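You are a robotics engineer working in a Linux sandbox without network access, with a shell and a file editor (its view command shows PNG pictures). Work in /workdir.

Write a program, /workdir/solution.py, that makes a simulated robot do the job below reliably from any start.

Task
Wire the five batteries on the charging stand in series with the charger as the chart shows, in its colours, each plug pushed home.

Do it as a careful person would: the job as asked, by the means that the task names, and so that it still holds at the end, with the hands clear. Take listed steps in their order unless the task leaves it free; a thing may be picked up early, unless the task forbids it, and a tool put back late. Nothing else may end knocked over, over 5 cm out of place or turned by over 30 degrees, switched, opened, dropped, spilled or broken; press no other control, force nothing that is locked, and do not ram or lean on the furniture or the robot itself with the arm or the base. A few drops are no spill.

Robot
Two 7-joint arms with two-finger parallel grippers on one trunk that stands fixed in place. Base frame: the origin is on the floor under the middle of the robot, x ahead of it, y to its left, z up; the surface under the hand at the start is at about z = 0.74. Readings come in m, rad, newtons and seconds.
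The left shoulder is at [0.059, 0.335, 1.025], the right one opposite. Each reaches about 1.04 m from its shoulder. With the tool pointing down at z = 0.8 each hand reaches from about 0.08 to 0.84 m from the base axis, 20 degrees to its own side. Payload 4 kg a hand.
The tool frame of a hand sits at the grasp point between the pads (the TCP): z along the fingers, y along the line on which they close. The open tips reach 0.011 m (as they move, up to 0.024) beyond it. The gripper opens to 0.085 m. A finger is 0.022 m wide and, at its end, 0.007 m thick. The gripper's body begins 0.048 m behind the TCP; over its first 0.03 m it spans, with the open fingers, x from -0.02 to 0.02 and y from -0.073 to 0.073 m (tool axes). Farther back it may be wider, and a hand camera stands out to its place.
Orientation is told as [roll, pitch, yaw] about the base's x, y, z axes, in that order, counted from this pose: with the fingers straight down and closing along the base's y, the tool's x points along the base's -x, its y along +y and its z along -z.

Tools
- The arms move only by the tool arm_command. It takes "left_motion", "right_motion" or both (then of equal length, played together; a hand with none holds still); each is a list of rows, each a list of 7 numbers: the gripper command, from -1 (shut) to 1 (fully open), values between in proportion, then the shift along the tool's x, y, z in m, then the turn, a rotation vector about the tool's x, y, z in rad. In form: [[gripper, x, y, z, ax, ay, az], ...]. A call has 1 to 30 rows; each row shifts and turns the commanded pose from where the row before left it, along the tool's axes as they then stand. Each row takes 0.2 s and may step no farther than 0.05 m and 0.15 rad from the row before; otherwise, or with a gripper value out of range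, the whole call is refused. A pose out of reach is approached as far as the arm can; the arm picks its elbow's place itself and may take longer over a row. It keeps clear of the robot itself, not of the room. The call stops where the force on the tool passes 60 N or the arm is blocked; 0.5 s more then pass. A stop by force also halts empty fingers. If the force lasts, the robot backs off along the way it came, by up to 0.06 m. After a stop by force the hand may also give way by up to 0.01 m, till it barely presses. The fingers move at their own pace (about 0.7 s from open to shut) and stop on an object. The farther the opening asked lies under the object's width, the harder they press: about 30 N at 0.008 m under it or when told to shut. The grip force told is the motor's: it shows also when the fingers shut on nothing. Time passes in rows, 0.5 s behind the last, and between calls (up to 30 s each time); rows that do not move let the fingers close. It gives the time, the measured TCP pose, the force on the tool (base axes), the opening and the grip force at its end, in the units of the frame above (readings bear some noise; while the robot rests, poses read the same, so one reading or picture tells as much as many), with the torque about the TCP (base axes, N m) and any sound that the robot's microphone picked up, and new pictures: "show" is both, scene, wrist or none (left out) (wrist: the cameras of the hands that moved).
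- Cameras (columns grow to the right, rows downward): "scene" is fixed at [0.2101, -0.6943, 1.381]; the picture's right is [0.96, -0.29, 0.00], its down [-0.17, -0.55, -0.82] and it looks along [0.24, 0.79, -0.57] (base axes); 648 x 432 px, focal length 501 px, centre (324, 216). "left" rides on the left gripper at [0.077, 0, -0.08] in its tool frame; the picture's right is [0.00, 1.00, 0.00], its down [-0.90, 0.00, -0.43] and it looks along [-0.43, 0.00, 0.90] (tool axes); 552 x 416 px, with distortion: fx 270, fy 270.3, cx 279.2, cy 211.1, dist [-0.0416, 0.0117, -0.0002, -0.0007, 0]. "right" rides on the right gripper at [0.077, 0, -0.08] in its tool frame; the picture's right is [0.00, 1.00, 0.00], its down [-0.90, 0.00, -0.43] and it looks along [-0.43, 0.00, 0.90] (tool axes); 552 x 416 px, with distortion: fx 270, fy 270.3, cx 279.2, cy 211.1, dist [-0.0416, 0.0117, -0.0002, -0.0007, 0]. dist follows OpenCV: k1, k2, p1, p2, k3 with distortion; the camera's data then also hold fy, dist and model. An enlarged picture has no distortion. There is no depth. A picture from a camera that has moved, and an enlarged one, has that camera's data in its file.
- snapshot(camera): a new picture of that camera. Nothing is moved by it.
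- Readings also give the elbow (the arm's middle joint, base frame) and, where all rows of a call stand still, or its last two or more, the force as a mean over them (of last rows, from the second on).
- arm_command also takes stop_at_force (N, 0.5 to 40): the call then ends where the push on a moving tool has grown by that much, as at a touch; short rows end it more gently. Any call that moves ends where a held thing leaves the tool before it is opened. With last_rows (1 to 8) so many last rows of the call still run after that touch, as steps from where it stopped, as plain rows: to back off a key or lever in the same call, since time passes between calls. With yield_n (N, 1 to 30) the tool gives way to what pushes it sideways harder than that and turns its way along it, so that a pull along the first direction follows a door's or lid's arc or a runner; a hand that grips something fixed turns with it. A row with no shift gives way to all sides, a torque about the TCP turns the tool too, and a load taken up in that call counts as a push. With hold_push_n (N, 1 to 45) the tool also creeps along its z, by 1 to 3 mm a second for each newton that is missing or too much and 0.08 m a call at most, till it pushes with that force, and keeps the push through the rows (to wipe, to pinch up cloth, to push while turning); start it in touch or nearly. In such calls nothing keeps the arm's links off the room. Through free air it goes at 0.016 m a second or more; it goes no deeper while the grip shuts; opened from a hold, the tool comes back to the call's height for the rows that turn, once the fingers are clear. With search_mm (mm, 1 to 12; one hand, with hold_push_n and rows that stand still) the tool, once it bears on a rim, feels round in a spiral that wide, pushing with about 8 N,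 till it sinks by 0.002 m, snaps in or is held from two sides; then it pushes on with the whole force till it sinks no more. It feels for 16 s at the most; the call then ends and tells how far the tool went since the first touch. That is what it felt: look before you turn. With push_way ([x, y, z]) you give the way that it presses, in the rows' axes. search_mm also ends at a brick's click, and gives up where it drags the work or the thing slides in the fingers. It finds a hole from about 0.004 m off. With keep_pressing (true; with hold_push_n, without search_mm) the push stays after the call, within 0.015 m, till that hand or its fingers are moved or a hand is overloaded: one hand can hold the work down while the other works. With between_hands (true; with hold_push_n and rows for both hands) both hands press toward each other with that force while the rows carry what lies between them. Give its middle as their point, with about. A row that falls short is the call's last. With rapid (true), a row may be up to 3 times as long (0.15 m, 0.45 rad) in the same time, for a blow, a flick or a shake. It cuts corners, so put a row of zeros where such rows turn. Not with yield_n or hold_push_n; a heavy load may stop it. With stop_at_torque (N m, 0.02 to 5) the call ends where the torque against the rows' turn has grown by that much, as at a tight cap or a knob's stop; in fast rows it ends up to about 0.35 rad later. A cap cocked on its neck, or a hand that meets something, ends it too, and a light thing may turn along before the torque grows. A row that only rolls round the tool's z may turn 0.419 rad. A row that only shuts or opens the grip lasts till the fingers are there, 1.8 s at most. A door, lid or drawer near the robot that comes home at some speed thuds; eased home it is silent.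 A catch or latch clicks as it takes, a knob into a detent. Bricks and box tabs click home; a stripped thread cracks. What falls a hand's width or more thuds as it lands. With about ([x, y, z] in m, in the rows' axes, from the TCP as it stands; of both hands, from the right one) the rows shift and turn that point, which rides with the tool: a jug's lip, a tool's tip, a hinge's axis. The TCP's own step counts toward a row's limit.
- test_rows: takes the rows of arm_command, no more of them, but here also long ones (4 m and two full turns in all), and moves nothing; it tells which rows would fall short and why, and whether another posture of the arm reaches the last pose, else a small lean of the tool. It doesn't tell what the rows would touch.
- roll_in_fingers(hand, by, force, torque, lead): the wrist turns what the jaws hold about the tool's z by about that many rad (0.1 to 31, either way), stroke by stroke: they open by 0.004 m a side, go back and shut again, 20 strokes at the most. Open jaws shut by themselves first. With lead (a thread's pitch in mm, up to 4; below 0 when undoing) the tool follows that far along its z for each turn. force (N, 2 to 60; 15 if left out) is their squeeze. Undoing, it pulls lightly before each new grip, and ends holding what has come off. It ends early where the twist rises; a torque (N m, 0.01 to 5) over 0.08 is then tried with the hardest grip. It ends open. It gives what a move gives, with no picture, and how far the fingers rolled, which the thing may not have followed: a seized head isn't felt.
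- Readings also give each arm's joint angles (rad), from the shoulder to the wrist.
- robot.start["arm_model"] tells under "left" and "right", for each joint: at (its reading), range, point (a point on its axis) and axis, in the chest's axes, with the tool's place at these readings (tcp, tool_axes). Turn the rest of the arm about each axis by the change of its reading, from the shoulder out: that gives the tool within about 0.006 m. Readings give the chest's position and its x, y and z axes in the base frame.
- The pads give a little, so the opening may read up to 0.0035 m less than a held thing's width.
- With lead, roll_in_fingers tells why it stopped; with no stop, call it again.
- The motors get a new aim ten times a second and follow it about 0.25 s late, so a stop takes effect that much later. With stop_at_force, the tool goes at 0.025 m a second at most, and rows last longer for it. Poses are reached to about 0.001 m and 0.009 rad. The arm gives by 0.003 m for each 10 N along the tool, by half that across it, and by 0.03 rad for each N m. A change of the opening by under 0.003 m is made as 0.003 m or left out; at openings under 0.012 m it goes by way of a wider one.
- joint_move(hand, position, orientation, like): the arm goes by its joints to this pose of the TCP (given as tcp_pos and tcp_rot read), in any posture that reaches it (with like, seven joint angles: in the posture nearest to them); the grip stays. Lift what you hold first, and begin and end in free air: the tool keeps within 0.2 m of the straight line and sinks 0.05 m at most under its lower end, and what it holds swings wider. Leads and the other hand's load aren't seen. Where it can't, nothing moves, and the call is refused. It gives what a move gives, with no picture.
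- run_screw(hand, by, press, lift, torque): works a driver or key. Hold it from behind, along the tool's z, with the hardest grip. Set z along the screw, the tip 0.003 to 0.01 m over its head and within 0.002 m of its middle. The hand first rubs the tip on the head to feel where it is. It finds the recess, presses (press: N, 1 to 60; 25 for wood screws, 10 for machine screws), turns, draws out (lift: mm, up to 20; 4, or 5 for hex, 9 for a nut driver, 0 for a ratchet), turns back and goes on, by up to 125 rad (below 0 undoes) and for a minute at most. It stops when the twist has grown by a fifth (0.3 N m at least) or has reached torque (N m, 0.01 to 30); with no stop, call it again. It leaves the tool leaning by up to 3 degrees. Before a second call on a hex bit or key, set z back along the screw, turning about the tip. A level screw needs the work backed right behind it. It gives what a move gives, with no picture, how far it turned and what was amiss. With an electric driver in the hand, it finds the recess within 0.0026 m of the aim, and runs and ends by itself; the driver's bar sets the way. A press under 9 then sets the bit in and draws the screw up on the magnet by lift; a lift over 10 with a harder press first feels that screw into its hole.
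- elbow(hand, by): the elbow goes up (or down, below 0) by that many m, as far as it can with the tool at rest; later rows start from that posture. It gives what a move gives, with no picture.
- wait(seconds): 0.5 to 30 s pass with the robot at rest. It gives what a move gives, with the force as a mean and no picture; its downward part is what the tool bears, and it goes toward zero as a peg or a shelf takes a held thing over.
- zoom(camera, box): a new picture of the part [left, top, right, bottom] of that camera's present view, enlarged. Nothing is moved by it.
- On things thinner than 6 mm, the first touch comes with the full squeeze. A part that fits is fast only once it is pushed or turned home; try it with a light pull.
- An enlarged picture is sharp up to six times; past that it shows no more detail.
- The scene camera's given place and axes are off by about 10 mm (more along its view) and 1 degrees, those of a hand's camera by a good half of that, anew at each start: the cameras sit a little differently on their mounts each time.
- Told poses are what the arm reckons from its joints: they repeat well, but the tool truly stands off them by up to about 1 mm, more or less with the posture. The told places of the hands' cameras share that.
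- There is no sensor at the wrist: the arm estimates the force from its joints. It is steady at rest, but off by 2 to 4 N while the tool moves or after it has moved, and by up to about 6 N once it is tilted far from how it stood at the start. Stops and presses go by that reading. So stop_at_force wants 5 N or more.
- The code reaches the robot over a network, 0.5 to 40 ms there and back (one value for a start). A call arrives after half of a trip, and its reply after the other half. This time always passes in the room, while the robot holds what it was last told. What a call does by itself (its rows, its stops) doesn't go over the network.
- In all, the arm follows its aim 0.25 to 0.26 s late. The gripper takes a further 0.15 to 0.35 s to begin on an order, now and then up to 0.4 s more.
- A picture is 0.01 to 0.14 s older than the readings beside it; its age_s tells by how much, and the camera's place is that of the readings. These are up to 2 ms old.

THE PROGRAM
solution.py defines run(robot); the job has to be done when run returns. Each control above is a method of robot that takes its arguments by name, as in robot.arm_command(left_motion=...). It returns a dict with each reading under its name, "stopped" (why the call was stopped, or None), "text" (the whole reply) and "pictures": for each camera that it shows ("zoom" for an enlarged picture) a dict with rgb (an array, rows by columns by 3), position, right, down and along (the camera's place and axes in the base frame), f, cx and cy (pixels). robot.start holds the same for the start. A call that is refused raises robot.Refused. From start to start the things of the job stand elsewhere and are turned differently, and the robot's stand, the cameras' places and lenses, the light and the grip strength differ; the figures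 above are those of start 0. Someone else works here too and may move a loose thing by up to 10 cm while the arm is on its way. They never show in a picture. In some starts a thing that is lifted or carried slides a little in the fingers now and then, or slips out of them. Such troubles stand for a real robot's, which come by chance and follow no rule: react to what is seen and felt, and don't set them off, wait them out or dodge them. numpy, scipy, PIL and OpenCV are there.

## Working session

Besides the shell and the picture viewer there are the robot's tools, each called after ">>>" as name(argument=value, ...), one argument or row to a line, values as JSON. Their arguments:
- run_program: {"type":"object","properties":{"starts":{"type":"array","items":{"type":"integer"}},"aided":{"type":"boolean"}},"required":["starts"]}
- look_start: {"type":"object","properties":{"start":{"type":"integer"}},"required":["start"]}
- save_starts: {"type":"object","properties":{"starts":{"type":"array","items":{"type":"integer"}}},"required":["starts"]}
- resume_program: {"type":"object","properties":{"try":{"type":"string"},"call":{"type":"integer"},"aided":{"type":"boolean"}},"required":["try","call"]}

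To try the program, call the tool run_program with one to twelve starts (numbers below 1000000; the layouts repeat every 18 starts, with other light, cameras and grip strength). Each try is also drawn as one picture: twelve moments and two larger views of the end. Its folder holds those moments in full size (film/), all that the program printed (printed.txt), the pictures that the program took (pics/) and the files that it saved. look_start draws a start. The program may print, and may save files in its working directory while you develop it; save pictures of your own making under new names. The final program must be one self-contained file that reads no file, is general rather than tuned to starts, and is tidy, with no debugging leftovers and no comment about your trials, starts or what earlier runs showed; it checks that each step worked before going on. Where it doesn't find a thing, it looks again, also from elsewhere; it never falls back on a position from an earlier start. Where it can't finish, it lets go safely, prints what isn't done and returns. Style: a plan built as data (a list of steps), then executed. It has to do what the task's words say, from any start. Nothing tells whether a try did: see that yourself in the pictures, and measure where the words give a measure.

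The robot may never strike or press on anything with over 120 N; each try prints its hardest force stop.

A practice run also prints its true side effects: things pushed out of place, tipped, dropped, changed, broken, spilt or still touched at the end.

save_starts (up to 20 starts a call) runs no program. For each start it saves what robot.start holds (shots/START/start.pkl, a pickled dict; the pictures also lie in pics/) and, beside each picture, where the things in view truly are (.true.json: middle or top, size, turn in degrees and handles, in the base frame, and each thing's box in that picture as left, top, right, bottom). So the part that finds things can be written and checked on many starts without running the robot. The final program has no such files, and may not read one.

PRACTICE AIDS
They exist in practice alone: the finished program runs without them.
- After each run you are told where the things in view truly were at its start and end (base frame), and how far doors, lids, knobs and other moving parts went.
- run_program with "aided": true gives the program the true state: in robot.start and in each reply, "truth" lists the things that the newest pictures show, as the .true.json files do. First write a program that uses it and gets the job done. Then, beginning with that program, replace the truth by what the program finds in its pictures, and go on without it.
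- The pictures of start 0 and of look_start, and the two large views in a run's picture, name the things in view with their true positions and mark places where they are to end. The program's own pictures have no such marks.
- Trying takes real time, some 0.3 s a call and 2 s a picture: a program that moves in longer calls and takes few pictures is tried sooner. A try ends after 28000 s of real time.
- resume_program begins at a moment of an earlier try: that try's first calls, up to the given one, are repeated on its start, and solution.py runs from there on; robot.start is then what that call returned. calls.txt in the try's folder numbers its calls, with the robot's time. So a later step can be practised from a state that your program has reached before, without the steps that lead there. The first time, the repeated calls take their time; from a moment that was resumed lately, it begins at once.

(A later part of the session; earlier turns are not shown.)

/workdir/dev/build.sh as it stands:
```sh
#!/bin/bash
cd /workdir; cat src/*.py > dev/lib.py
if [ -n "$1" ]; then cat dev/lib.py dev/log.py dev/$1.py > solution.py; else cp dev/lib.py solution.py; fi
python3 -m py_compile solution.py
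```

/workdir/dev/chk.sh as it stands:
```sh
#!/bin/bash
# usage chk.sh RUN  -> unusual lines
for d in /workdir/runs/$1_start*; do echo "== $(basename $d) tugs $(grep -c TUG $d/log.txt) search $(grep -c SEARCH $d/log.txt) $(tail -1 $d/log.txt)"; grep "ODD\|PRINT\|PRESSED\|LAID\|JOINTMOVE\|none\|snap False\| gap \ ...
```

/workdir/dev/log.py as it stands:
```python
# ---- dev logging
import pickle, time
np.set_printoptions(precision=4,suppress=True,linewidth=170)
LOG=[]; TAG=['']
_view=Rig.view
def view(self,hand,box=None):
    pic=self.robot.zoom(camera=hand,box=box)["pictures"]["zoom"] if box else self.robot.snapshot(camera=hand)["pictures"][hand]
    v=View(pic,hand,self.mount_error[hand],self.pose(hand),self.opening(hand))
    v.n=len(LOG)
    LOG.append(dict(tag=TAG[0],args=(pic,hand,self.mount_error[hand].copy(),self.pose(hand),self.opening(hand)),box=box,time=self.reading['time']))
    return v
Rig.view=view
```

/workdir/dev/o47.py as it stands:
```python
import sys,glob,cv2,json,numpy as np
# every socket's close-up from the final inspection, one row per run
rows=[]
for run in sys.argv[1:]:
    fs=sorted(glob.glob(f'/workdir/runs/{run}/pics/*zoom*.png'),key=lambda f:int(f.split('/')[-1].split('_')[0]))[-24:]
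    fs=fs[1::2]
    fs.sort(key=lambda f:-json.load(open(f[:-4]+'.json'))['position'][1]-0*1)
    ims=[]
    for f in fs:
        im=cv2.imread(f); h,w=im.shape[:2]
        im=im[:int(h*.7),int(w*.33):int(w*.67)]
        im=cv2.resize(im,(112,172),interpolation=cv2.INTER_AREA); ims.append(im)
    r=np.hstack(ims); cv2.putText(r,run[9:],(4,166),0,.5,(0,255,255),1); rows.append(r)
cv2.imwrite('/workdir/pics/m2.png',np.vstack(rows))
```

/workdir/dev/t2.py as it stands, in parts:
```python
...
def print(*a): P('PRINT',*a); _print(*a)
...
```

>>> run_program(
  starts=[35098,35183,35016,33079,33084,33149,36000,36020,36040,36065,36085,36104],
)

```text
start 35098: the program ran to its end; ended at 681 s after 447 calls; force stops 0; side effects: none; picture: runs/033_start35098/film.png
truly, at the start (base frame, m): red lead middle [0.465, 0.144, 0.743]; red plug middle [0.566, 0.141, 0.747], turned -110.0 degrees; red plug middle [0.552, 0.102, 0.747], turned -110.0 degrees; blue lead middle [0.383, 0.254, 0.743]; blue plug middle [0.473, 0.211, 0.747], turned -128.0 degrees; blue plug middle [0.448, 0.177, 0.747], turned -128.0 degrees; blue lead middle [0.453, -0.004, 0.743]; blue plug middle [0.549, 0.023, 0.747], turned -87.0 degrees; blue plug middle [0.552, -0.019, 0.747], turned -87.0 degrees; blue lead middle [0.442, -0.134, 0.743]; blue plug middle [0.533, -0.092, 0.747], turned -78.0 degrees; blue plug middle [0.542, -0.133, 0.747], turned -78.0 degrees; blue lead middle [0.451, -0.355, 0.743]; blue plug middle [0.535, -0.301, 0.747], turned -69.0 degrees; blue plug middle [0.549, -0.34, 0.747], turned -70.0 degrees; black lead middle [0.409, -0.225, 0.743]
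truly, at the end (base frame, m): red lead middle [0.536, 0.171, 0.786]; blue lead middle [0.534, 0.07, 0.787]; blue plug middle [0.63, 0.098, 0.802], turned -89.0 degrees; blue plug middle [0.63, 0.046, 0.802], turned -90.0 degrees; blue lead middle [0.535, -0.035, 0.786]; blue plug middle [0.63, 0.01, 0.802], turned -90.0 degrees; blue plug middle [0.63, -0.078, 0.802], turned -90.0 degrees; blue lead middle [0.535, -0.085, 0.788]; blue plug middle [0.63, -0.042, 0.802], turned -90.0 degrees; blue plug middle [0.63, -0.13, 0.802], turned -90.0 degrees; blue lead middle [0.535, -0.21, 0.786]; blue plug middle [0.63, -0.166, 0.802], turned -90.0 degrees; blue plug middle [0.63, -0.254, 0.802], turned -90.0 degrees; black lead middle [0.537, -0.278, 0.788]; black plug middle [0.63, -0.218, 0.802], turned -90.0 degrees; black plug middle [0.63, -0.34, 0.802], turned -90.0 degrees
All twelve plugs are home, wired as the chart shows.
real 995

start 35183: the program ran to its end; ended at 648 s after 430 calls; force stops 0; side effects: none; picture: runs/033_start35183/film.png
truly, at the start (base frame, m): red lead middle [0.401, 0.199, 0.743]; red plug middle [0.5, 0.195, 0.747], turned -104.0 degrees; red plug middle [0.49, 0.154, 0.747], turned -104.0 degrees; blue lead middle [0.449, 0.365, 0.743]; blue plug middle [0.544, 0.332, 0.747], turned -121.0 degrees; blue plug middle [0.522, 0.297, 0.747], turned -121.0 degrees; blue lead middle [0.381, 0.056, 0.743]; blue plug middle [0.477, 0.081, 0.747], turned -88.0 degrees; blue plug middle [0.479, 0.039, 0.747], turned -88.0 degrees; blue lead middle [0.424, -0.051, 0.743]; blue plug middle [0.524, -0.045, 0.747], turned -99.0 degrees; blue plug middle [0.518, -0.087, 0.747], turned -99.0 degrees; blue lead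 middle [0.428, -0.326, 0.743]; blue plug middle [0.523, -0.294, 0.747], turned -84.0 degrees; blue plug middle [0.527, -0.336, 0.747], turned -84.0 degrees; black lead middle [0.346, -0.15, 0.743]
truly, at the end (base frame, m): red lead middle [0.485, 0.228, 0.787]; red plug middle [0.58, 0.27, 0.802], turned -90.0 degrees; red plug middle [0.58, 0.184, 0.802], turned -90.0 degrees; blue lead middle [0.484, 0.121, 0.788]; blue plug middle [0.58, 0.148, 0.802], turned -90.0 degrees; blue plug middle [0.58, 0.096, 0.802], turned -90.0 degrees; blue lead middle [0.488, 0.015, 0.779]; blue plug middle [0.58, 0.06, 0.802], turned -90.0 degrees; blue plug middle [0.58, -0.028, 0.802], turned -90.0 degrees; blue lead middle [0.485, -0.034, 0.787]; blue plug middle [0.58, 0.008, 0.802], turned -90.0 degrees; blue plug middle [0.58, -0.08, 0.802], turned -90.0 degrees; blue lead middle [0.485, -0.159, 0.786]; blue plug middle [0.58, -0.116, 0.802], turned -90.0 degrees; blue plug middle [0.58, -0.204, 0.802], turned -90.0 degrees; black lead middle [0.487, -0.227, 0.787]
All twelve plugs are home, wired as the chart shows.
real 942

start 35016: the program ran to its end; ended at 663 s after 438 calls; force stops 0; side effects: none; picture: runs/033_start35016/film.png
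truly, at the start (base frame, m): red lead middle [0.44, 0.098, 0.743]; red plug middle [0.538, 0.126, 0.747], turned -82.0 degrees; red plug middle [0.535, 0.088, 0.747], turned -83.0 degrees; blue lead middle [0.477, 0.305, 0.743]; blue plug middle [0.577, 0.297, 0.747], turned -107.0 degrees; blue plug middle [0.565, 0.257, 0.747], turned -107.0 degrees; blue lead middle [0.406, -0.004, 0.747]; blue plug middle [0.5, 0.006, 0.747], turned 102.0 degrees; blue plug middle [0.496, -0.039, 0.748], turned 62.0 degrees; blue lead middle [0.435, -0.177, 0.745]; blue plug middle [0.514, -0.118, 0.747], turned -65.0 degrees; blue plug middle [0.531, -0.151, 0.747], turned -66.0 degrees; blue lead middle [0.47, -0.296, 0.743]; blue plug middle [0.569, -0.278, 0.747], turned -92.0 degrees; blue plug middle [0.567, -0.32, 0.747], turned -92.0 degrees; black lead middle [0.454, -0.222, 0.743]
truly, at the end (base frame, m): red lead middle [0.535, 0.178, 0.786]; red plug middle [0.63, 0.134, 0.802], turned -90.0 degrees; blue lead middle [0.534, 0.071, 0.787]; blue plug middle [0.63, 0.098, 0.802], turned -90.0 degrees; blue plug middle [0.63, 0.046, 0.802], turned -90.0 degrees; blue lead middle [0.543, -0.033, 0.791]; blue plug middle [0.63, 0.01, 0.802], turned 90.0 degrees; blue plug middle [0.63, -0.078, 0.802], turned 90.0 degrees; blue lead middle [0.535, -0.085, 0.789]; blue plug middle [0.63, -0.042, 0.802], turned -90.0 degrees; blue plug middle [0.63, -0.13, 0.802], turned -90.0 degrees; blue lead middle [0.535, -0.21, 0.786]; blue plug middle [0.63, -0.166, 0.802], turned -90.0 degrees; blue plug middle [0.63, -0.254, 0.802], turned -90.0 degrees; black lead middle [0.537, -0.278, 0.787]; black plug middle [0.63, -0.218, 0.802], turned -90.0 degrees
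All twelve plugs are home, wired as the chart shows.
real 957

start 33079: the program ran to its end; ended at 812 s after 493 calls; force stops 0; side effects: none; picture: runs/033_start33079/film.png
truly, at the start (base frame, m): red lead middle [0.469, 0.147, 0.743]; red plug middle [0.568, 0.16, 0.747], turned -94.0 degrees; red plug middle [0.565, 0.119, 0.747], turned -94.0 degrees; blue lead middle [0.397, 0.225, 0.743]; blue plug middle [0.495, 0.243, 0.747], turned -92.0 degrees; blue plug middle [0.494, 0.201, 0.747], turned -92.0 degrees; blue lead middle [0.471, -0.012, 0.745]; blue plug middle [0.555, 0.049, 0.747], turned -65.0 degrees; blue plug middle [0.564, 0.008, 0.747], turned -63.0 degrees; blue lead middle [0.455, -0.065, 0.745]; blue plug middle [0.552, -0.049, 0.747], turned -91.0 degrees; blue plug middle [0.553, -0.079, 0.747], turned -88.0 degrees; blue lead middle [0.458, -0.318, 0.743]; blue plug middle [0.558, -0.311, 0.747], turned -98.0 degrees; blue plug middle [0.552, -0.353, 0.747], turned -98.0 degrees; black lead middle [0.433, -0.176, 0.743]
truly, at the end (base frame, m): red lead middle [0.535, 0.225, 0.787]; blue lead middle [0.534, 0.12, 0.788]; blue plug middle [0.63, 0.148, 0.802], turned -90.0 degrees; blue plug middle [0.63, 0.096, 0.802], turned -90.0 degrees; blue lead middle [0.543, 0.012, 0.77]; blue plug middle [0.63, 0.06, 0.802], turned -90.0 degrees; blue plug middle [0.63, -0.028, 0.802], turned -89.0 degrees; blue lead middle [0.536, -0.039, 0.786]; blue plug middle [0.63, 0.008, 0.802], turned -90.0 degrees; blue plug middle [0.63, -0.08, 0.802], turned -90.0 degrees; blue lead middle [0.535, -0.16, 0.786]; blue plug middle [0.63, -0.116, 0.802], turned -90.0 degrees; blue plug middle [0.63, -0.204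, 0.802], turned -90.0 degrees; black lead middle [0.537, -0.228, 0.787]; black plug middle [0.63, -0.168, 0.802], turned -90.0 degrees; black plug middle [0.63, -0.29, 0.802], turned -90.0 degrees
The blue plug for minus of battery 3: the plug did not snap home. Looking again.
All twelve plugs are home, wired as the chart shows.
real 1179

start 33084: the program ran to its end; ended at 697 s after 439 calls; force stops 0; side effects: none; picture: runs/033_start33084/film.png
truly, at the start (base frame, m): red lead middle [0.326, 0.207, 0.743]; red plug middle [0.42, 0.239, 0.747], turned -81.0 degrees; red plug middle [0.424, 0.21, 0.747], turned -77.0 degrees; blue lead middle [0.262, 0.2, 0.745]; blue plug middle [0.344, 0.258, 0.747], turned -66.0 degrees; blue plug middle [0.362, 0.211, 0.747], turned -73.0 degrees; blue lead middle [0.392, 0.082, 0.743]; blue plug middle [0.491, 0.098, 0.747], turned -93.0 degrees; blue plug middle [0.488, 0.056, 0.747], turned -93.0 degrees; blue lead middle [0.319, -0.042, 0.743]; blue plug middle [0.408, 0.003, 0.747], turned -74.0 degrees; blue plug middle [0.419, -0.038, 0.747], turned -78.0 degrees; blue lead middle [0.318, -0.215, 0.743]; blue plug middle [0.418, -0.22, 0.747], turned -105.0 degrees; blue plug middle [0.407, -0.26, 0.747], turned -105.0 degrees; black lead middle [0.29, -0.159, 0.746]
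truly, at the end (base frame, m): red lead middle [0.435, 0.278, 0.787]; red plug middle [0.53, 0.32, 0.802], turned -90.0 degrees; red plug middle [0.53, 0.234, 0.802], turned -90.0 degrees; blue lead middle [0.48, 0.135, 0.799]; blue plug middle [0.53, 0.198, 0.802], turned -90.0 degrees; blue plug middle [0.53, 0.146, 0.802], turned -90.0 degrees; blue lead middle [0.436, 0.064, 0.785]; blue plug middle [0.53, 0.11, 0.802], turned -90.0 degrees; blue plug middle [0.53, 0.022, 0.802], turned -90.0 degrees; blue lead middle [0.435, 0.015, 0.788]; blue plug middle [0.53, 0.058, 0.802], turned -90.0 degrees; blue plug middle [0.53, -0.03, 0.802], turned -90.0 degrees; blue lead middle [0.435, -0.11, 0.786]; blue plug middle [0.53, -0.066, 0.802], turned -90.0 degrees; blue plug middle [0.53, -0.154, 0.802], turned -90.0 degrees; black lead middle [0.453, -0.174, 0.796]
All twelve plugs are home, wired as the chart shows.
real 997

start 33149: the program ran to its end; ended at 659 s after 440 calls; force stops 0; side effects: none; picture: runs/033_start33149/film.png
truly, at the start (base frame, m): red lead middle [0.401, 0.199, 0.743]; red plug middle [0.5, 0.195, 0.747], turned -104.0 degrees; red plug middle [0.49, 0.154, 0.747], turned -104.0 degrees; blue lead middle [0.449, 0.365, 0.743]; blue plug middle [0.544, 0.332, 0.747], turned -121.0 degrees; blue plug middle [0.522, 0.297, 0.747], turned -121.0 degrees; blue lead middle [0.381, 0.056, 0.743]; blue plug middle [0.477, 0.081, 0.747], turned -88.0 degrees; blue plug middle [0.479, 0.039, 0.747], turned -88.0 degrees; blue lead middle [0.424, -0.051, 0.743]; blue plug middle [0.524, -0.045, 0.747], turned -99.0 degrees; blue plug middle [0.518, -0.087, 0.747], turned -99.0 degrees; blue lead middle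 [0.428, -0.326, 0.743]; blue plug middle [0.523, -0.294, 0.747], turned -84.0 degrees; blue plug middle [0.527, -0.336, 0.747], turned -84.0 degrees; black lead middle [0.346, -0.15, 0.743]
truly, at the end (base frame, m): red lead middle [0.485, 0.228, 0.787]; red plug middle [0.58, 0.184, 0.802], turned -90.0 degrees; blue lead middle [0.484, 0.12, 0.787]; blue plug middle [0.58, 0.148, 0.802], turned -90.0 degrees; blue plug middle [0.58, 0.096, 0.802], turned -90.0 degrees; blue lead middle [0.488, 0.015, 0.779]; blue plug middle [0.58, 0.06, 0.802], turned -90.0 degrees; blue plug middle [0.58, -0.028, 0.802], turned -90.0 degrees; blue lead middle [0.485, -0.034, 0.787]; blue plug middle [0.58, 0.008, 0.802], turned -90.0 degrees; blue plug middle [0.58, -0.08, 0.802], turned -90.0 degrees; blue lead middle [0.485, -0.16, 0.786]; blue plug middle [0.58, -0.116, 0.802], turned -90.0 degrees; blue plug middle [0.58, -0.204, 0.802], turned -90.0 degrees; black lead middle [0.488, -0.234, 0.789]; black plug middle [0.58, -0.168, 0.802], turned -90.0 degrees
All twelve plugs are home, wired as the chart shows.
real 962

start 36000: the program ran to its end; ended at 698 s after 442 calls; force stops 0; side effects: none; picture: runs/033_start36000/film.png
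truly, at the start (base frame, m): red lead middle [0.326, 0.207, 0.743]; red plug middle [0.42, 0.239, 0.747], turned -81.0 degrees; red plug middle [0.424, 0.21, 0.747], turned -77.0 degrees; blue lead middle [0.262, 0.2, 0.745]; blue plug middle [0.344, 0.258, 0.747], turned -66.0 degrees; blue plug middle [0.362, 0.211, 0.747], turned -73.0 degrees; blue lead middle [0.392, 0.082, 0.743]; blue plug middle [0.491, 0.098, 0.747], turned -93.0 degrees; blue plug middle [0.488, 0.056, 0.747], turned -93.0 degrees; blue lead middle [0.319, -0.042, 0.743]; blue plug middle [0.408, 0.003, 0.747], turned -74.0 degrees; blue plug middle [0.419, -0.038, 0.747], turned -78.0 degrees; blue lead middle [0.318, -0.215, 0.743]; blue plug middle [0.418, -0.22, 0.747], turned -105.0 degrees; blue plug middle [0.407, -0.26, 0.747], turned -105.0 degrees; black lead middle [0.29, -0.159, 0.746]
truly, at the end (base frame, m): red lead middle [0.435, 0.278, 0.787]; red plug middle [0.53, 0.32, 0.802], turned -90.0 degrees; red plug middle [0.53, 0.234, 0.802], turned -90.0 degrees; blue lead middle [0.434, 0.17, 0.787]; blue plug middle [0.53, 0.198, 0.802], turned -90.0 degrees; blue plug middle [0.53, 0.146, 0.802], turned -90.0 degrees; blue lead middle [0.435, 0.065, 0.786]; blue plug middle [0.53, 0.11, 0.802], turned -90.0 degrees; blue plug middle [0.53, 0.022, 0.802], turned -90.0 degrees; blue lead middle [0.435, 0.015, 0.788]; blue plug middle [0.53, 0.058, 0.802], turned -90.0 degrees; blue plug middle [0.53, -0.03, 0.802], turned -90.0 degrees; blue lead middle [0.435, -0.11, 0.786]; blue plug middle [0.53, -0.066, 0.802], turned -90.0 degrees; blue plug middle [0.53, -0.154, 0.802], turned -90.0 degrees; black lead middle [0.475, -0.15, 0.803]
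All twelve plugs are home, wired as the chart shows.
real 1029

start 36020: the program ran to its end; ended at 898 s after 524 calls; force stops 0; side effects: none; picture: runs/033_start36020/film.png
truly, at the start (base frame, m): red lead middle [0.365, 0.01, 0.743]; red plug middle [0.454, 0.054, 0.747], turned -76.0 degrees; red plug middle [0.464, 0.013, 0.747], turned -76.0 degrees; blue lead middle [0.413, 0.177, 0.743]; blue plug middle [0.508, 0.149, 0.747], turned -119.0 degrees; blue plug middle [0.488, 0.112, 0.747], turned -119.0 degrees; blue lead middle [0.364, -0.079, 0.746]; blue plug middle [0.443, -0.033, 0.749], turned 130.0 degrees; blue plug middle [0.46, -0.059, 0.747], turned 96.0 degrees; blue lead middle [0.424, -0.146, 0.743]; blue plug middle [0.524, -0.149, 0.747], turned -101.0 degrees; blue plug middle [0.514, -0.188, 0.747], turned -104.0 degrees; blue lead middle [0.36, -0.403, 0.746]; blue plug middle [0.457, -0.407, 0.747], turned 95.0 degrees; blue plug middle [0.449, -0.435, 0.749], turned 61.0 degrees; black lead middle [0.417, -0.293, 0.743]
truly, at the end (base frame, m): red lead middle [0.485, 0.128, 0.787]; red plug middle [0.58, 0.17, 0.802], turned -90.0 degrees; red plug middle [0.58, 0.084, 0.802], turned -90.0 degrees; blue lead middle [0.484, 0.02, 0.788]; blue plug middle [0.58, 0.048, 0.802], turned -90.0 degrees; blue plug middle [0.58, -0.004, 0.802], turned -90.0 degrees; blue lead middle [0.488, -0.146, 0.794]; blue plug middle [0.58, -0.18, 0.802], turned 90.0 degrees; blue plug middle [0.58, -0.092, 0.802], turned 90.0 degrees; blue lead middle [0.485, -0.083, 0.787]; blue plug middle [0.58, -0.04, 0.802], turned -90.0 degrees; blue plug middle [0.58, -0.128, 0.802], turned -90.0 degrees; blue lead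 middle [0.497, -0.267, 0.792]; blue plug middle [0.58, -0.304, 0.802], turned -90.0 degrees; blue plug middle [0.58, -0.216, 0.802], turned 90.0 degrees; black lead middle [0.488, -0.314, 0.796]
The blue plug for minus of battery 3: the pin did not find the hole. Looking again.
The blue plug for minus of battery 3: the plug did not snap home. Looking again.
All twelve plugs are home, wired as the chart shows.
real 1233

start 36040: the program ran to its end; ended at 947 s after 536 calls; force stops 0; side effects: none; picture: runs/033_start36040/film.png
truly, at the start (base frame, m): red lead middle [0.292, 0.191, 0.743]; red plug middle [0.391, 0.2, 0.747], turned -97.0 degrees; red plug middle [0.386, 0.158, 0.747], turned -97.0 degrees; blue lead middle [0.377, 0.384, 0.743]; blue plug middle [0.476, 0.397, 0.747], turned -95.0 degrees; blue plug middle [0.472, 0.355, 0.747], turned -95.0 degrees; blue lead middle [0.38, 0.14, 0.744]; blue plug middle [0.464, 0.183, 0.747], turned -67.0 degrees; blue plug middle [0.48, 0.145, 0.747], turned -67.0 degrees; blue lead middle [0.386, 0.052, 0.743]; blue plug middle [0.483, 0.077, 0.747], turned -88.0 degrees; blue plug middle [0.484, 0.035, 0.747], turned -88.0 degrees; blue lead middle [0.313, -0.211, 0.745]; blue plug middle [0.413, -0.2, 0.747], turned -95.0 degrees; blue plug middle [0.408, -0.243, 0.747], turned -97.0 degrees; black lead middle [0.37, -0.178, 0.743]
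truly, at the end (base frame, m): red lead middle [0.449, 0.274, 0.782]; red plug middle [0.53, 0.32, 0.802], turned -90.0 degrees; red plug middle [0.53, 0.234, 0.802], turned -90.0 degrees; blue lead middle [0.434, 0.17, 0.787]; blue plug middle [0.53, 0.198, 0.802], turned -90.0 degrees; blue plug middle [0.53, 0.146, 0.802], turned -90.0 degrees; blue lead middle [0.437, 0.075, 0.786]; blue plug middle [0.53, 0.11, 0.802], turned -90.0 degrees; blue plug middle [0.53, 0.022, 0.802], turned -90.0 degrees; blue lead middle [0.435, 0.015, 0.788]; blue plug middle [0.53, 0.058, 0.802], turned -90.0 degrees; blue plug middle [0.53, -0.03, 0.802], turned -89.0 degrees; blue lead middle [0.435, -0.11, 0.786]; blue plug middle [0.53, -0.066, 0.802], turned -90.0 degrees; blue plug middle [0.53, -0.154, 0.802], turned -89.0 degrees; black lead middle [0.437, -0.178, 0.787]
The black plug for minus of the charger: the hand does not get there. Looking again.
All twelve plugs are home, wired as the chart shows.
real 1196

start 36065: the program ran to its end; ended at 640 s after 444 calls; force stops 0; side effects: none; picture: runs/033_start36065/film.png
truly, at the start (base frame, m): red lead middle [0.401, 0.199, 0.743]; red plug middle [0.5, 0.195, 0.747], turned -104.0 degrees; red plug middle [0.49, 0.154, 0.747], turned -104.0 degrees; blue lead middle [0.449, 0.365, 0.743]; blue plug middle [0.544, 0.332, 0.747], turned -121.0 degrees; blue plug middle [0.522, 0.297, 0.747], turned -121.0 degrees; blue lead middle [0.381, 0.056, 0.743]; blue plug middle [0.477, 0.081, 0.747], turned -88.0 degrees; blue plug middle [0.479, 0.039, 0.747], turned -88.0 degrees; blue lead middle [0.424, -0.051, 0.743]; blue plug middle [0.524, -0.045, 0.747], turned -99.0 degrees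; blue plug middle [0.518, -0.087, 0.747], turned -99.0 degrees; blue lead middle [0.428, -0.326, 0.743]; blue plug middle [0.523, -0.294, 0.747], turned -84.0 degrees; blue plug middle [0.527, -0.336, 0.747], turned -84.0 degrees; black lead middle [0.346, -0.15, 0.743]
truly, at the end (base frame, m): red lead middle [0.485, 0.229, 0.787]; red plug middle [0.58, 0.27, 0.802], turned -90.0 degrees; red plug middle [0.58, 0.184, 0.802], turned -90.0 degrees; blue lead middle [0.484, 0.121, 0.787]; blue plug middle [0.58, 0.148, 0.802], turned -90.0 degrees; blue plug middle [0.58, 0.096, 0.802], turned -90.0 degrees; blue lead middle [0.488, 0.015, 0.779]; blue plug middle [0.58, 0.06, 0.802], turned -89.0 degrees; blue plug middle [0.58, -0.028, 0.802], turned -90.0 degrees; blue lead middle [0.485, -0.034, 0.787]; blue plug middle [0.58, 0.008, 0.802], turned -90.0 degrees; blue plug middle [0.58, -0.08, 0.802], turned -91.0 degrees; blue lead middle [0.485, -0.159, 0.787]; blue plug middle [0.58, -0.116, 0.802], turned -90.0 degrees; blue plug middle [0.58, -0.204, 0.802], turned -90.0 degrees; black lead middle [0.487, -0.232, 0.789]
All twelve plugs are home, wired as the chart shows.
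real 927

start 36085: the program ran to its end; ended at 810 s after 488 calls; force stops 0; side effects: none; picture: runs/033_start36085/film.png
truly, at the start (base frame, m): red lead middle [0.469, 0.147, 0.743]; red plug middle [0.567, 0.161, 0.747], turned -94.0 degrees; red plug middle [0.564, 0.119, 0.747], turned -94.0 degrees; blue lead middle [0.397, 0.225, 0.743]; blue plug middle [0.495, 0.243, 0.747], turned -92.0 degrees; blue plug middle [0.494, 0.201, 0.747], turned -92.0 degrees; blue lead middle [0.471, -0.012, 0.745]; blue plug middle [0.555, 0.049, 0.747], turned -65.0 degrees; blue plug middle [0.564, 0.008, 0.747], turned -63.0 degrees; blue lead middle [0.455, -0.065, 0.745]; blue plug middle [0.552, -0.049, 0.747], turned -91.0 degrees; blue plug middle [0.553, -0.079, 0.747], turned -88.0 degrees; blue lead middle [0.458, -0.318, 0.743]; blue plug middle [0.558, -0.311, 0.747], turned -98.0 degrees; blue plug middle [0.552, -0.352, 0.747], turned -98.0 degrees; black lead middle [0.433, -0.176, 0.743]
truly, at the end (base frame, m): red lead middle [0.549, 0.223, 0.782]; red plug middle [0.63, 0.27, 0.802], turned -90.0 degrees; red plug middle [0.63, 0.184, 0.802], turned -89.0 degrees; blue lead middle [0.536, 0.121, 0.78]; blue plug middle [0.63, 0.148, 0.802], turned -90.0 degrees; blue plug middle [0.63, 0.096, 0.802], turned -90.0 degrees; blue lead middle [0.536, 0.014, 0.785]; blue plug middle [0.63, 0.06, 0.802], turned -90.0 degrees; blue plug middle [0.63, -0.028, 0.802], turned -90.0 degrees; blue lead middle [0.535, -0.035, 0.788]; blue plug middle [0.63, 0.008, 0.802], turned -90.0 degrees; blue plug middle [0.63, -0.08, 0.802], turned -90.0 degrees; blue lead middle [0.535, -0.159, 0.786]; blue plug middle [0.63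, -0.116, 0.802], turned -90.0 degrees; blue plug middle [0.63, -0.204, 0.802], turned -90.0 degrees; black lead middle [0.537, -0.227, 0.787]
All twelve plugs are home, wired as the chart shows.
real 1092

start 36104: the program ran to its end; ended at 725 s after 448 calls; force stops 0; side effects: none; picture: runs/033_start36104/film.png
truly, at the start (base frame, m): red lead middle [0.485, 0.185, 0.743]; red plug middle [0.574, 0.229, 0.747], turned -76.0 degrees; red plug middle [0.584, 0.189, 0.747], turned -76.0 degrees; blue lead middle [0.42, 0.352, 0.743]; blue plug middle [0.52, 0.357, 0.747], turned -99.0 degrees; blue plug middle [0.513, 0.316, 0.747], turned -99.0 degrees; blue lead middle [0.446, 0.042, 0.747]; blue plug middle [0.52, 0.113, 0.747], turned -55.0 degrees; blue plug middle [0.542, 0.066, 0.748], turned -64.0 degrees; blue lead middle [0.439, 0.033, 0.743]; blue plug middle [0.539, 0.02, 0.747], turned -109.0 degrees; blue plug middle [0.522, -0.022, 0.747], turned -111.0 degrees; blue lead middle [0.433, -0.237, 0.743]; blue plug middle [0.532, -0.221, 0.747], turned -93.0 degrees; blue plug middle [0.53, -0.263, 0.747], turned -93.0 degrees; black lead middle [0.405, -0.143, 0.743]
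truly, at the end (base frame, m): red lead middle [0.535, 0.278, 0.787]; red plug middle [0.63, 0.32, 0.802], turned -90.0 degrees; red plug middle [0.63, 0.234, 0.802], turned -90.0 degrees; blue lead middle [0.534, 0.171, 0.785]; blue plug middle [0.63, 0.198, 0.802], turned -90.0 degrees; blue plug middle [0.63, 0.146, 0.802], turned -90.0 degrees; blue lead middle [0.535, 0.065, 0.786]; blue plug middle [0.63, 0.11, 0.802], turned -90.0 degrees; blue plug middle [0.63, 0.022, 0.802], turned -90.0 degrees; blue lead middle [0.572, 0.046, 0.796]; blue plug middle [0.63, 0.058, 0.802], turned -91.0 degrees; blue plug middle [0.63, -0.03, 0.802], turned -91.0 degrees; blue lead middle [0.536, -0.11, 0.783]; blue plug middle [0.63, -0.066, 0.802], turned -90.0 degrees; blue plug middle [0.63, -0.154, 0.802], turned -90.0 degrees; black lead middle [0.551, -0.173, 0.793]
All twelve plugs are home, wired as the chart shows.
real 1083
```

```bash
cd /workdir; bash dev/chk.sh 033 135; grep -h -A1 "heard: snap" runs/033_*/log.txt | grep -v "snap\|^--" | python3 -c "
import sys,re,numpy as np
F=[float(re.search(r'F \[ *(\S+)',l)[1]) for l in sys.stdin if 'F [' in l]; print(len(F),np.percentile(F,[0,5,50,95,100]))"; sed -i 's/fs=fs\[1::2\]/fs=fs[1::2]/' dev/o47.py; python3 dev/o47.py $(cd runs; ls -d 033_*)
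```

```text
== 033_start33079 tugs 4 search 1 [ 812s c493 v130] real 1179
[ 201s c122 v34]   ODD l err [-1.  -0.3  4.3] F [-3.1  3.5  2.7] op 0.0208 gf 0.1 stopped in row 6 (left hand): the force on the tool c
[ 205s c125 v34]   ODD l err [ 3.4 -0.5 -1. ] F [-1.8  2.8 -1.9] op 0.0135 gf 43.3   [0.284, 0.995, -0.658, 1.304, 0.789, 0.946, 2.164]
[ 213s c130 v34]   ODD l err [-3.2 -0.4 -1.6] F [-5.9  0.7  0.7] op 0.0135 gf 42.8   [0.33, 0.888, -0.56, 1.435, 0.85, 0.853, 1.901]
[ 241s c137 v34] LAID
[ 241s c137 v34] PRINT The blue plug for minus of battery 3: the plug did not snap home. Looking again.
== 033_start33084 tugs 1 search 0 [ 697s c439 v116] real 997
== 033_start33149 tugs 2 search 0 [ 659s c440 v119] real 962
[ 423s c262 v53]   ODD r err [-3.   0.2  0.1] F [ 0.9  0.  -0.6] op 0.0237 gf 0.2   [-0.154, 0.637, -0.826, 1.803, 0.887, 0.801, 2.023]
== 033_start35016 tugs 1 search 0 [ 664s c438 v116] real 957
== 033_start35098 tugs 1 search 0 [ 681s c447 v116] real 995
== 033_start35183 tugs 1 search 1 [ 648s c430 v116] real 942
== 033_start36000 tugs 1 search 0 [ 698s c442 v116] real 1029
[ 259s c150 v37]   ODD r err [-1.3  0.1  3.1] F [-1.9 -1.9  6.2] op 0.0213 gf 0.8   [0.85, 1.025, -0.726, 1.557, 1.34, 0.962, 1.246]
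[ 262s c152 v37]   ODD r err [ 0.2 -0.4 -3.1] F [-0.2 -0.3 -0.3] op 0.0136 gf 24.8   [0.852, 0.979, -0.747, 1.58, 1.307, 0.984, 1.253]
== 033_start36020 tugs 2 search 3 [ 898s c524 v127] real 1233
[ 172s c96 v29]   ODD r err [-0.2  1.9  3.3] F [-1.4  2.6  7. ] op 0.0208 gf 0.0   [-0.037, 1.117, -1.196, 1.943, 1.445, 0.993, 2.0]
[ 175s c98 v29]   ODD r err [ 0.6 -2.  -3.6] F [-0.7 -0.2 -0.4] op 0.014 gf 44.2   [-0.066, 1.07, -1.234, 1.958, 1.388, 1.007, 2.03]
[ 268s c146 v33]   ODD r err [ 5.5 -3.2  1.4] F [1.9 0.3 0.8] op 0.014 gf 43.7   [-0.012, 0.871, -0.944, 1.824, 1.274, 0.908, 1.55]
[ 291s c154 v33] LAID
[ 291s c154 v33] PRINT The blue plug for minus of battery 3: the pin did not find the hole. Looking again.
[ 361s c183 v37]   ODD r err [-0.1  0.   4.5] F [-0.7 -0.1 11.2] op 0.0135 gf 43.8   [-0.234, 0.819, -0.723, 1.765, 0.747, 0.855, 1.011
[ 362s c184 v37]   ODD r err [0.3 1.2 4.3] F [-2.3  0.6 18.9] op 0.0135 gf 44.0   [-0.237, 0.82, -0.724, 1.765, 0.744, 0.85, 1.009]
[ 365s c185 v37]   ODD r err [-0.3 -1.7 -7.9] F [-1.4  0.3 -1.4] op 0.0135 gf 43.7   [-0.283, 0.744, -0.789, 1.726, 0.66, 0.955, 1.079]
[ 379s c188 v37]   ODD r err [ 0.8  0.4 12.4] F [ 0.6 -1.   2.8] op 0.0135 gf 43.3 stopped in row 15 (right hand): the force on the too
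[ 380s c189 v37]   ODD r err [ 0.3 -0.1 11.8] F [ 0.  -0.6  1.2] op 0.014 gf 43.7 stopped in row 3 (right hand): the force on the tool 
[ 389s c192 v37] LAID
[ 389s c192 v37] PRINT The blue plug for minus of battery 3: the plug did not snap home. Looking again.
== 033_start36040 tugs 7 search 0 [ 947s c536 v137] real 1196
[   6s c3 v0] JOINTMOVE left [1.813, -0.585, 1.796, 1.475, 0.567, 1.532, 1.941]
[ 584s c312 v64]   ODD l err [-3.7  0.7 -1.7] F [1.4 0.2 1.6] op 0.0203 gf 0.1   [0.97, 0.983, -0.408, 1.14, 0.817, 1.23, 1.157]
[ 594s c314 v64]   ODD l err [-2.2  0.   3. ] F [0.  0.3 1.8] op 0.0215 gf 0.1   [0.972, 0.97, -0.387, 1.141, 0.791, 1.218, 1.176]
[ 594s c314 v64] PRINT The black plug for minus of the charger: the hand does not get there. Looking again.
== 033_start36065 tugs 1 search 0 [ 640s c444 v116] real 927
== 033_start36085 tugs 5 search 0 [ 810s c488 v129] real 1092
== 033_start36104 tugs 2 search 0 [ 725s c448 v121] real 1083
144 [-25.2   -22.14  -18.05  -15.345 -14.4  ]
```

View /workdir/pics/m2.png

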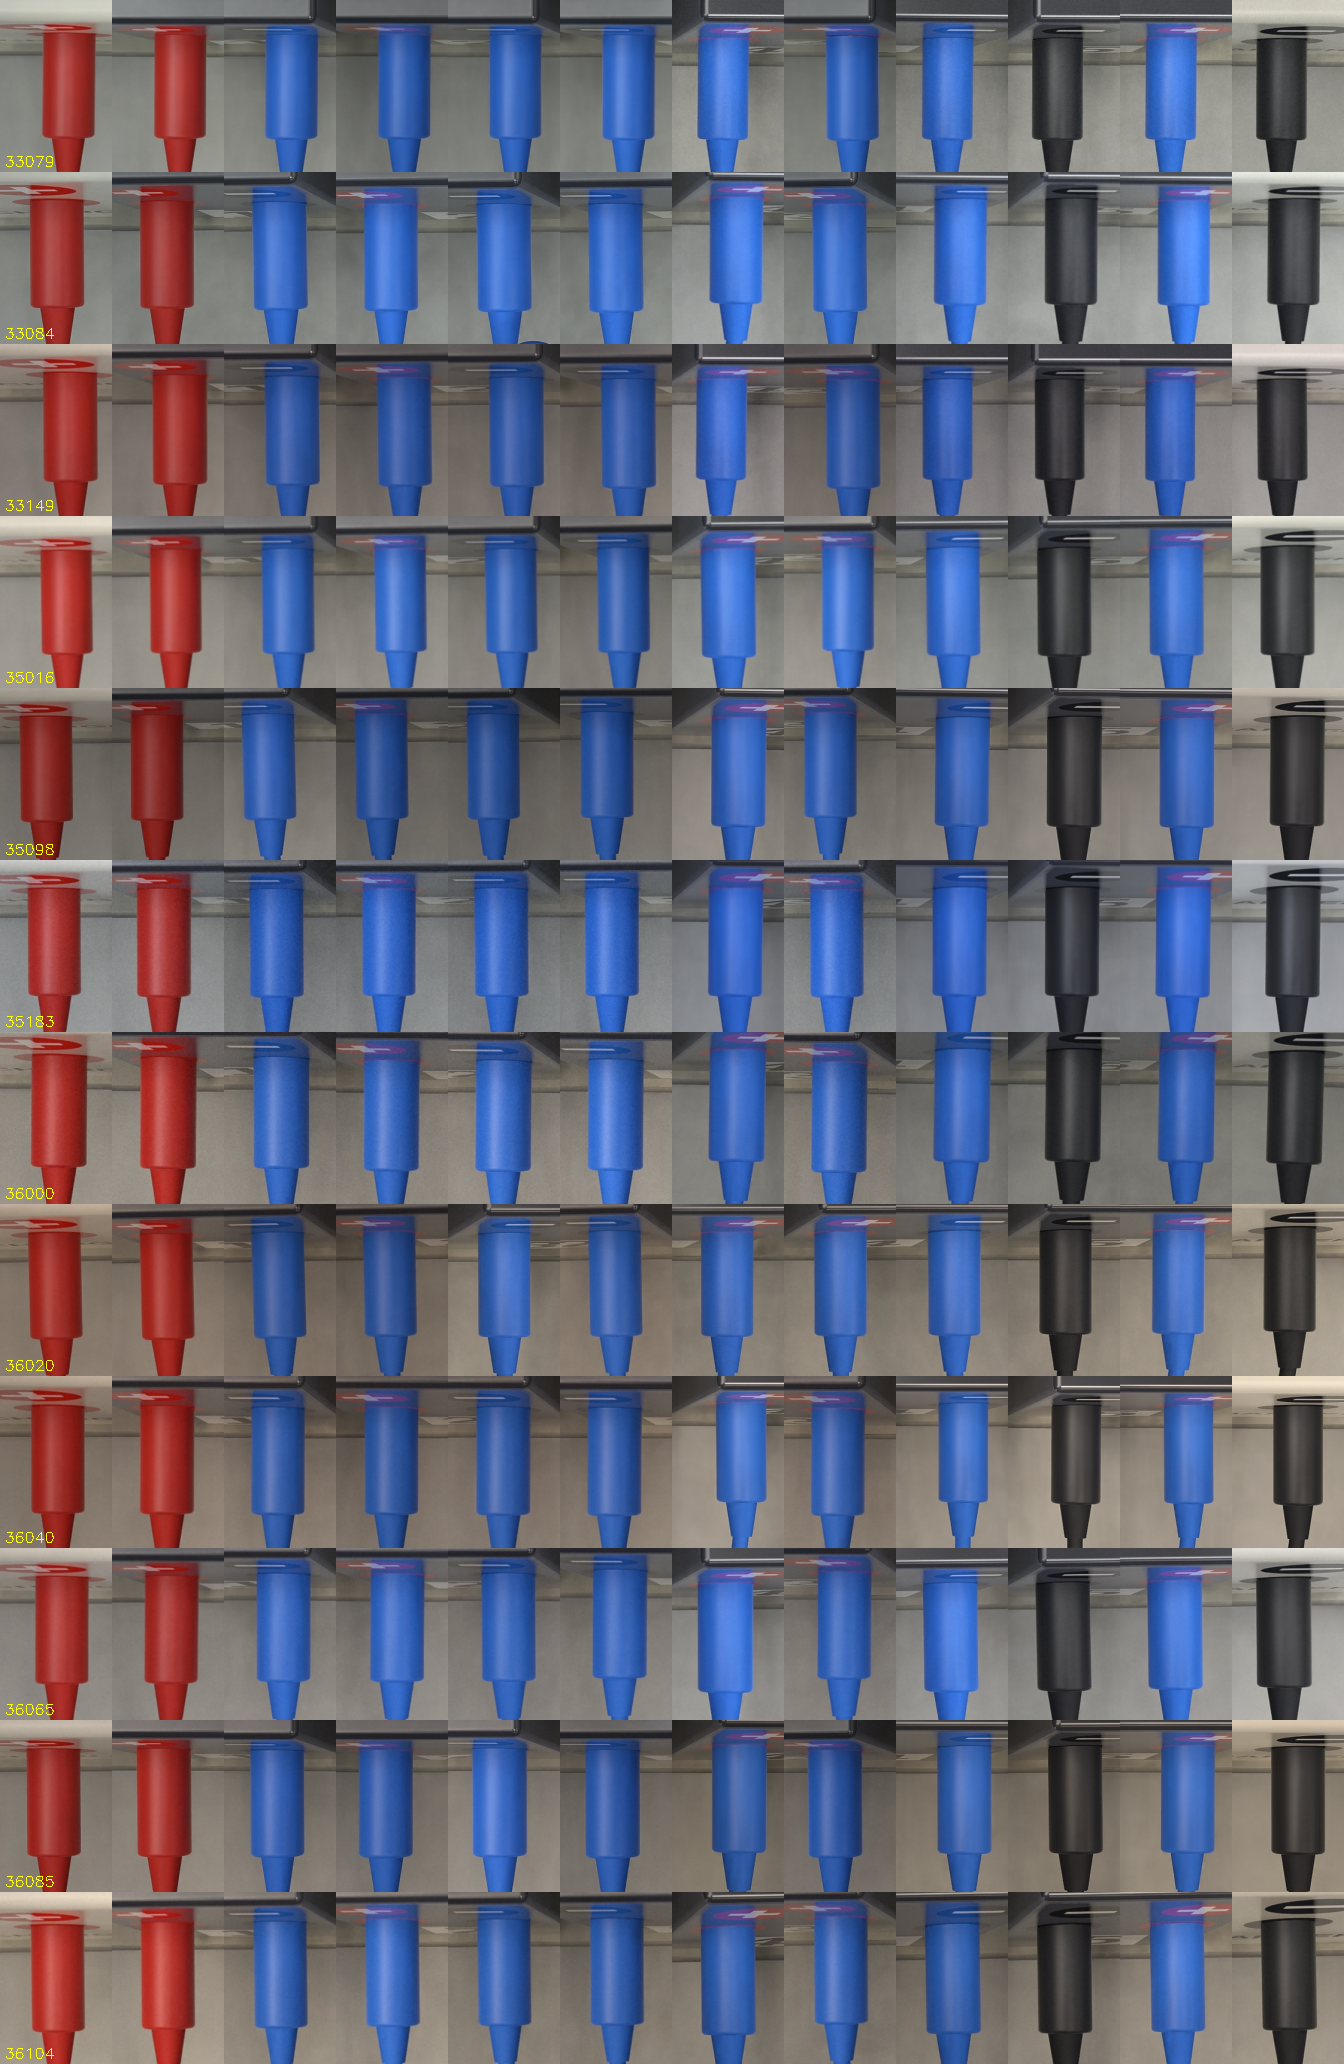

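```bash
cd /workdir && cp -r src dev/src_v033 && bash dev/build.sh && cp solution.py dev/solution_v033.py && awk 'length>120' solution.py | wc -l; grep -nE "open\(|pickle|truth|LOG|import (os|sys|time)" solution.py; grep -n "#" solution.py | grep -v -- "-----" | cut -c1-130; tail -12 solution.py; md5sum solution.py
```

```text
0
24:# The robot (m, rad, N). The right arm is the left one's mirror image.
35:# The stand (m). Sockets are listed from left to right, from the middle of the row.
42:# A lead (m).
762:UNJOINED_COST = {"red": 90.0, "blue": 45.0, "black": 90.0}    # high where a colour has only one lead
913:GRASP_TILT = 0.30       # of the fingers against a plug's normal, so that the hand stays clear of the stand
914:GRASP_BACK = 0.017      # from the barrel's front to where it is held
915:GRASP_DEPTH = 0.0212    # from the TCP along the fingers to the plug's axis
916:CARRY_HEIGHT = 0.095    # of a plug over the table, clear of the loops
917:COVER_COST = 4.0        # of lifting a plug from under another lead's loop
918:SNAG_COST = 8.0         # of catching a plugged-in cable with the fingers or the pin
1233:PLAY = 0.00045  # of a plug that has been pressed home
1234:SAG = 0.0007    # rad for each newton, by which the hand tips forward as it pushes
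1249:        self.mates = {}         # for each socket, the one it is to be joined to
1250:        self.seated = {}        # for each filled socket, the colour of its plug
1251:        self.home = {}          # for each socket, whether its plug was last heard or seen to be home
1252:        self.known_leads = []   # the loose leads whose two ends were clearly seen to belong together
1253:        self.failures = []      # the places and grasps of the moves that did not work out
1254:        self.stiff = set()      # the sockets in which a plug did not snap home
1255:        self.tugs = 0           # in the present step
1256:        self.laid = []          # the places where a plug was laid down in the present step


def run(robot):
    job = Job(robot)
    try:
        job.do()
    except (Trouble, robot.Refused) as trouble:
        print(f"The work is broken off: {trouble}.")
    for hand in HANDS:
        job.rig.park(hand)
    undone = "; ".join(job.undone())
    print(f"Not done: {undone}." if undone else "All twelve plugs are home, wired as the chart shows.")
e66562bbc355f3d09c726583ed7ec649  solution.py
```

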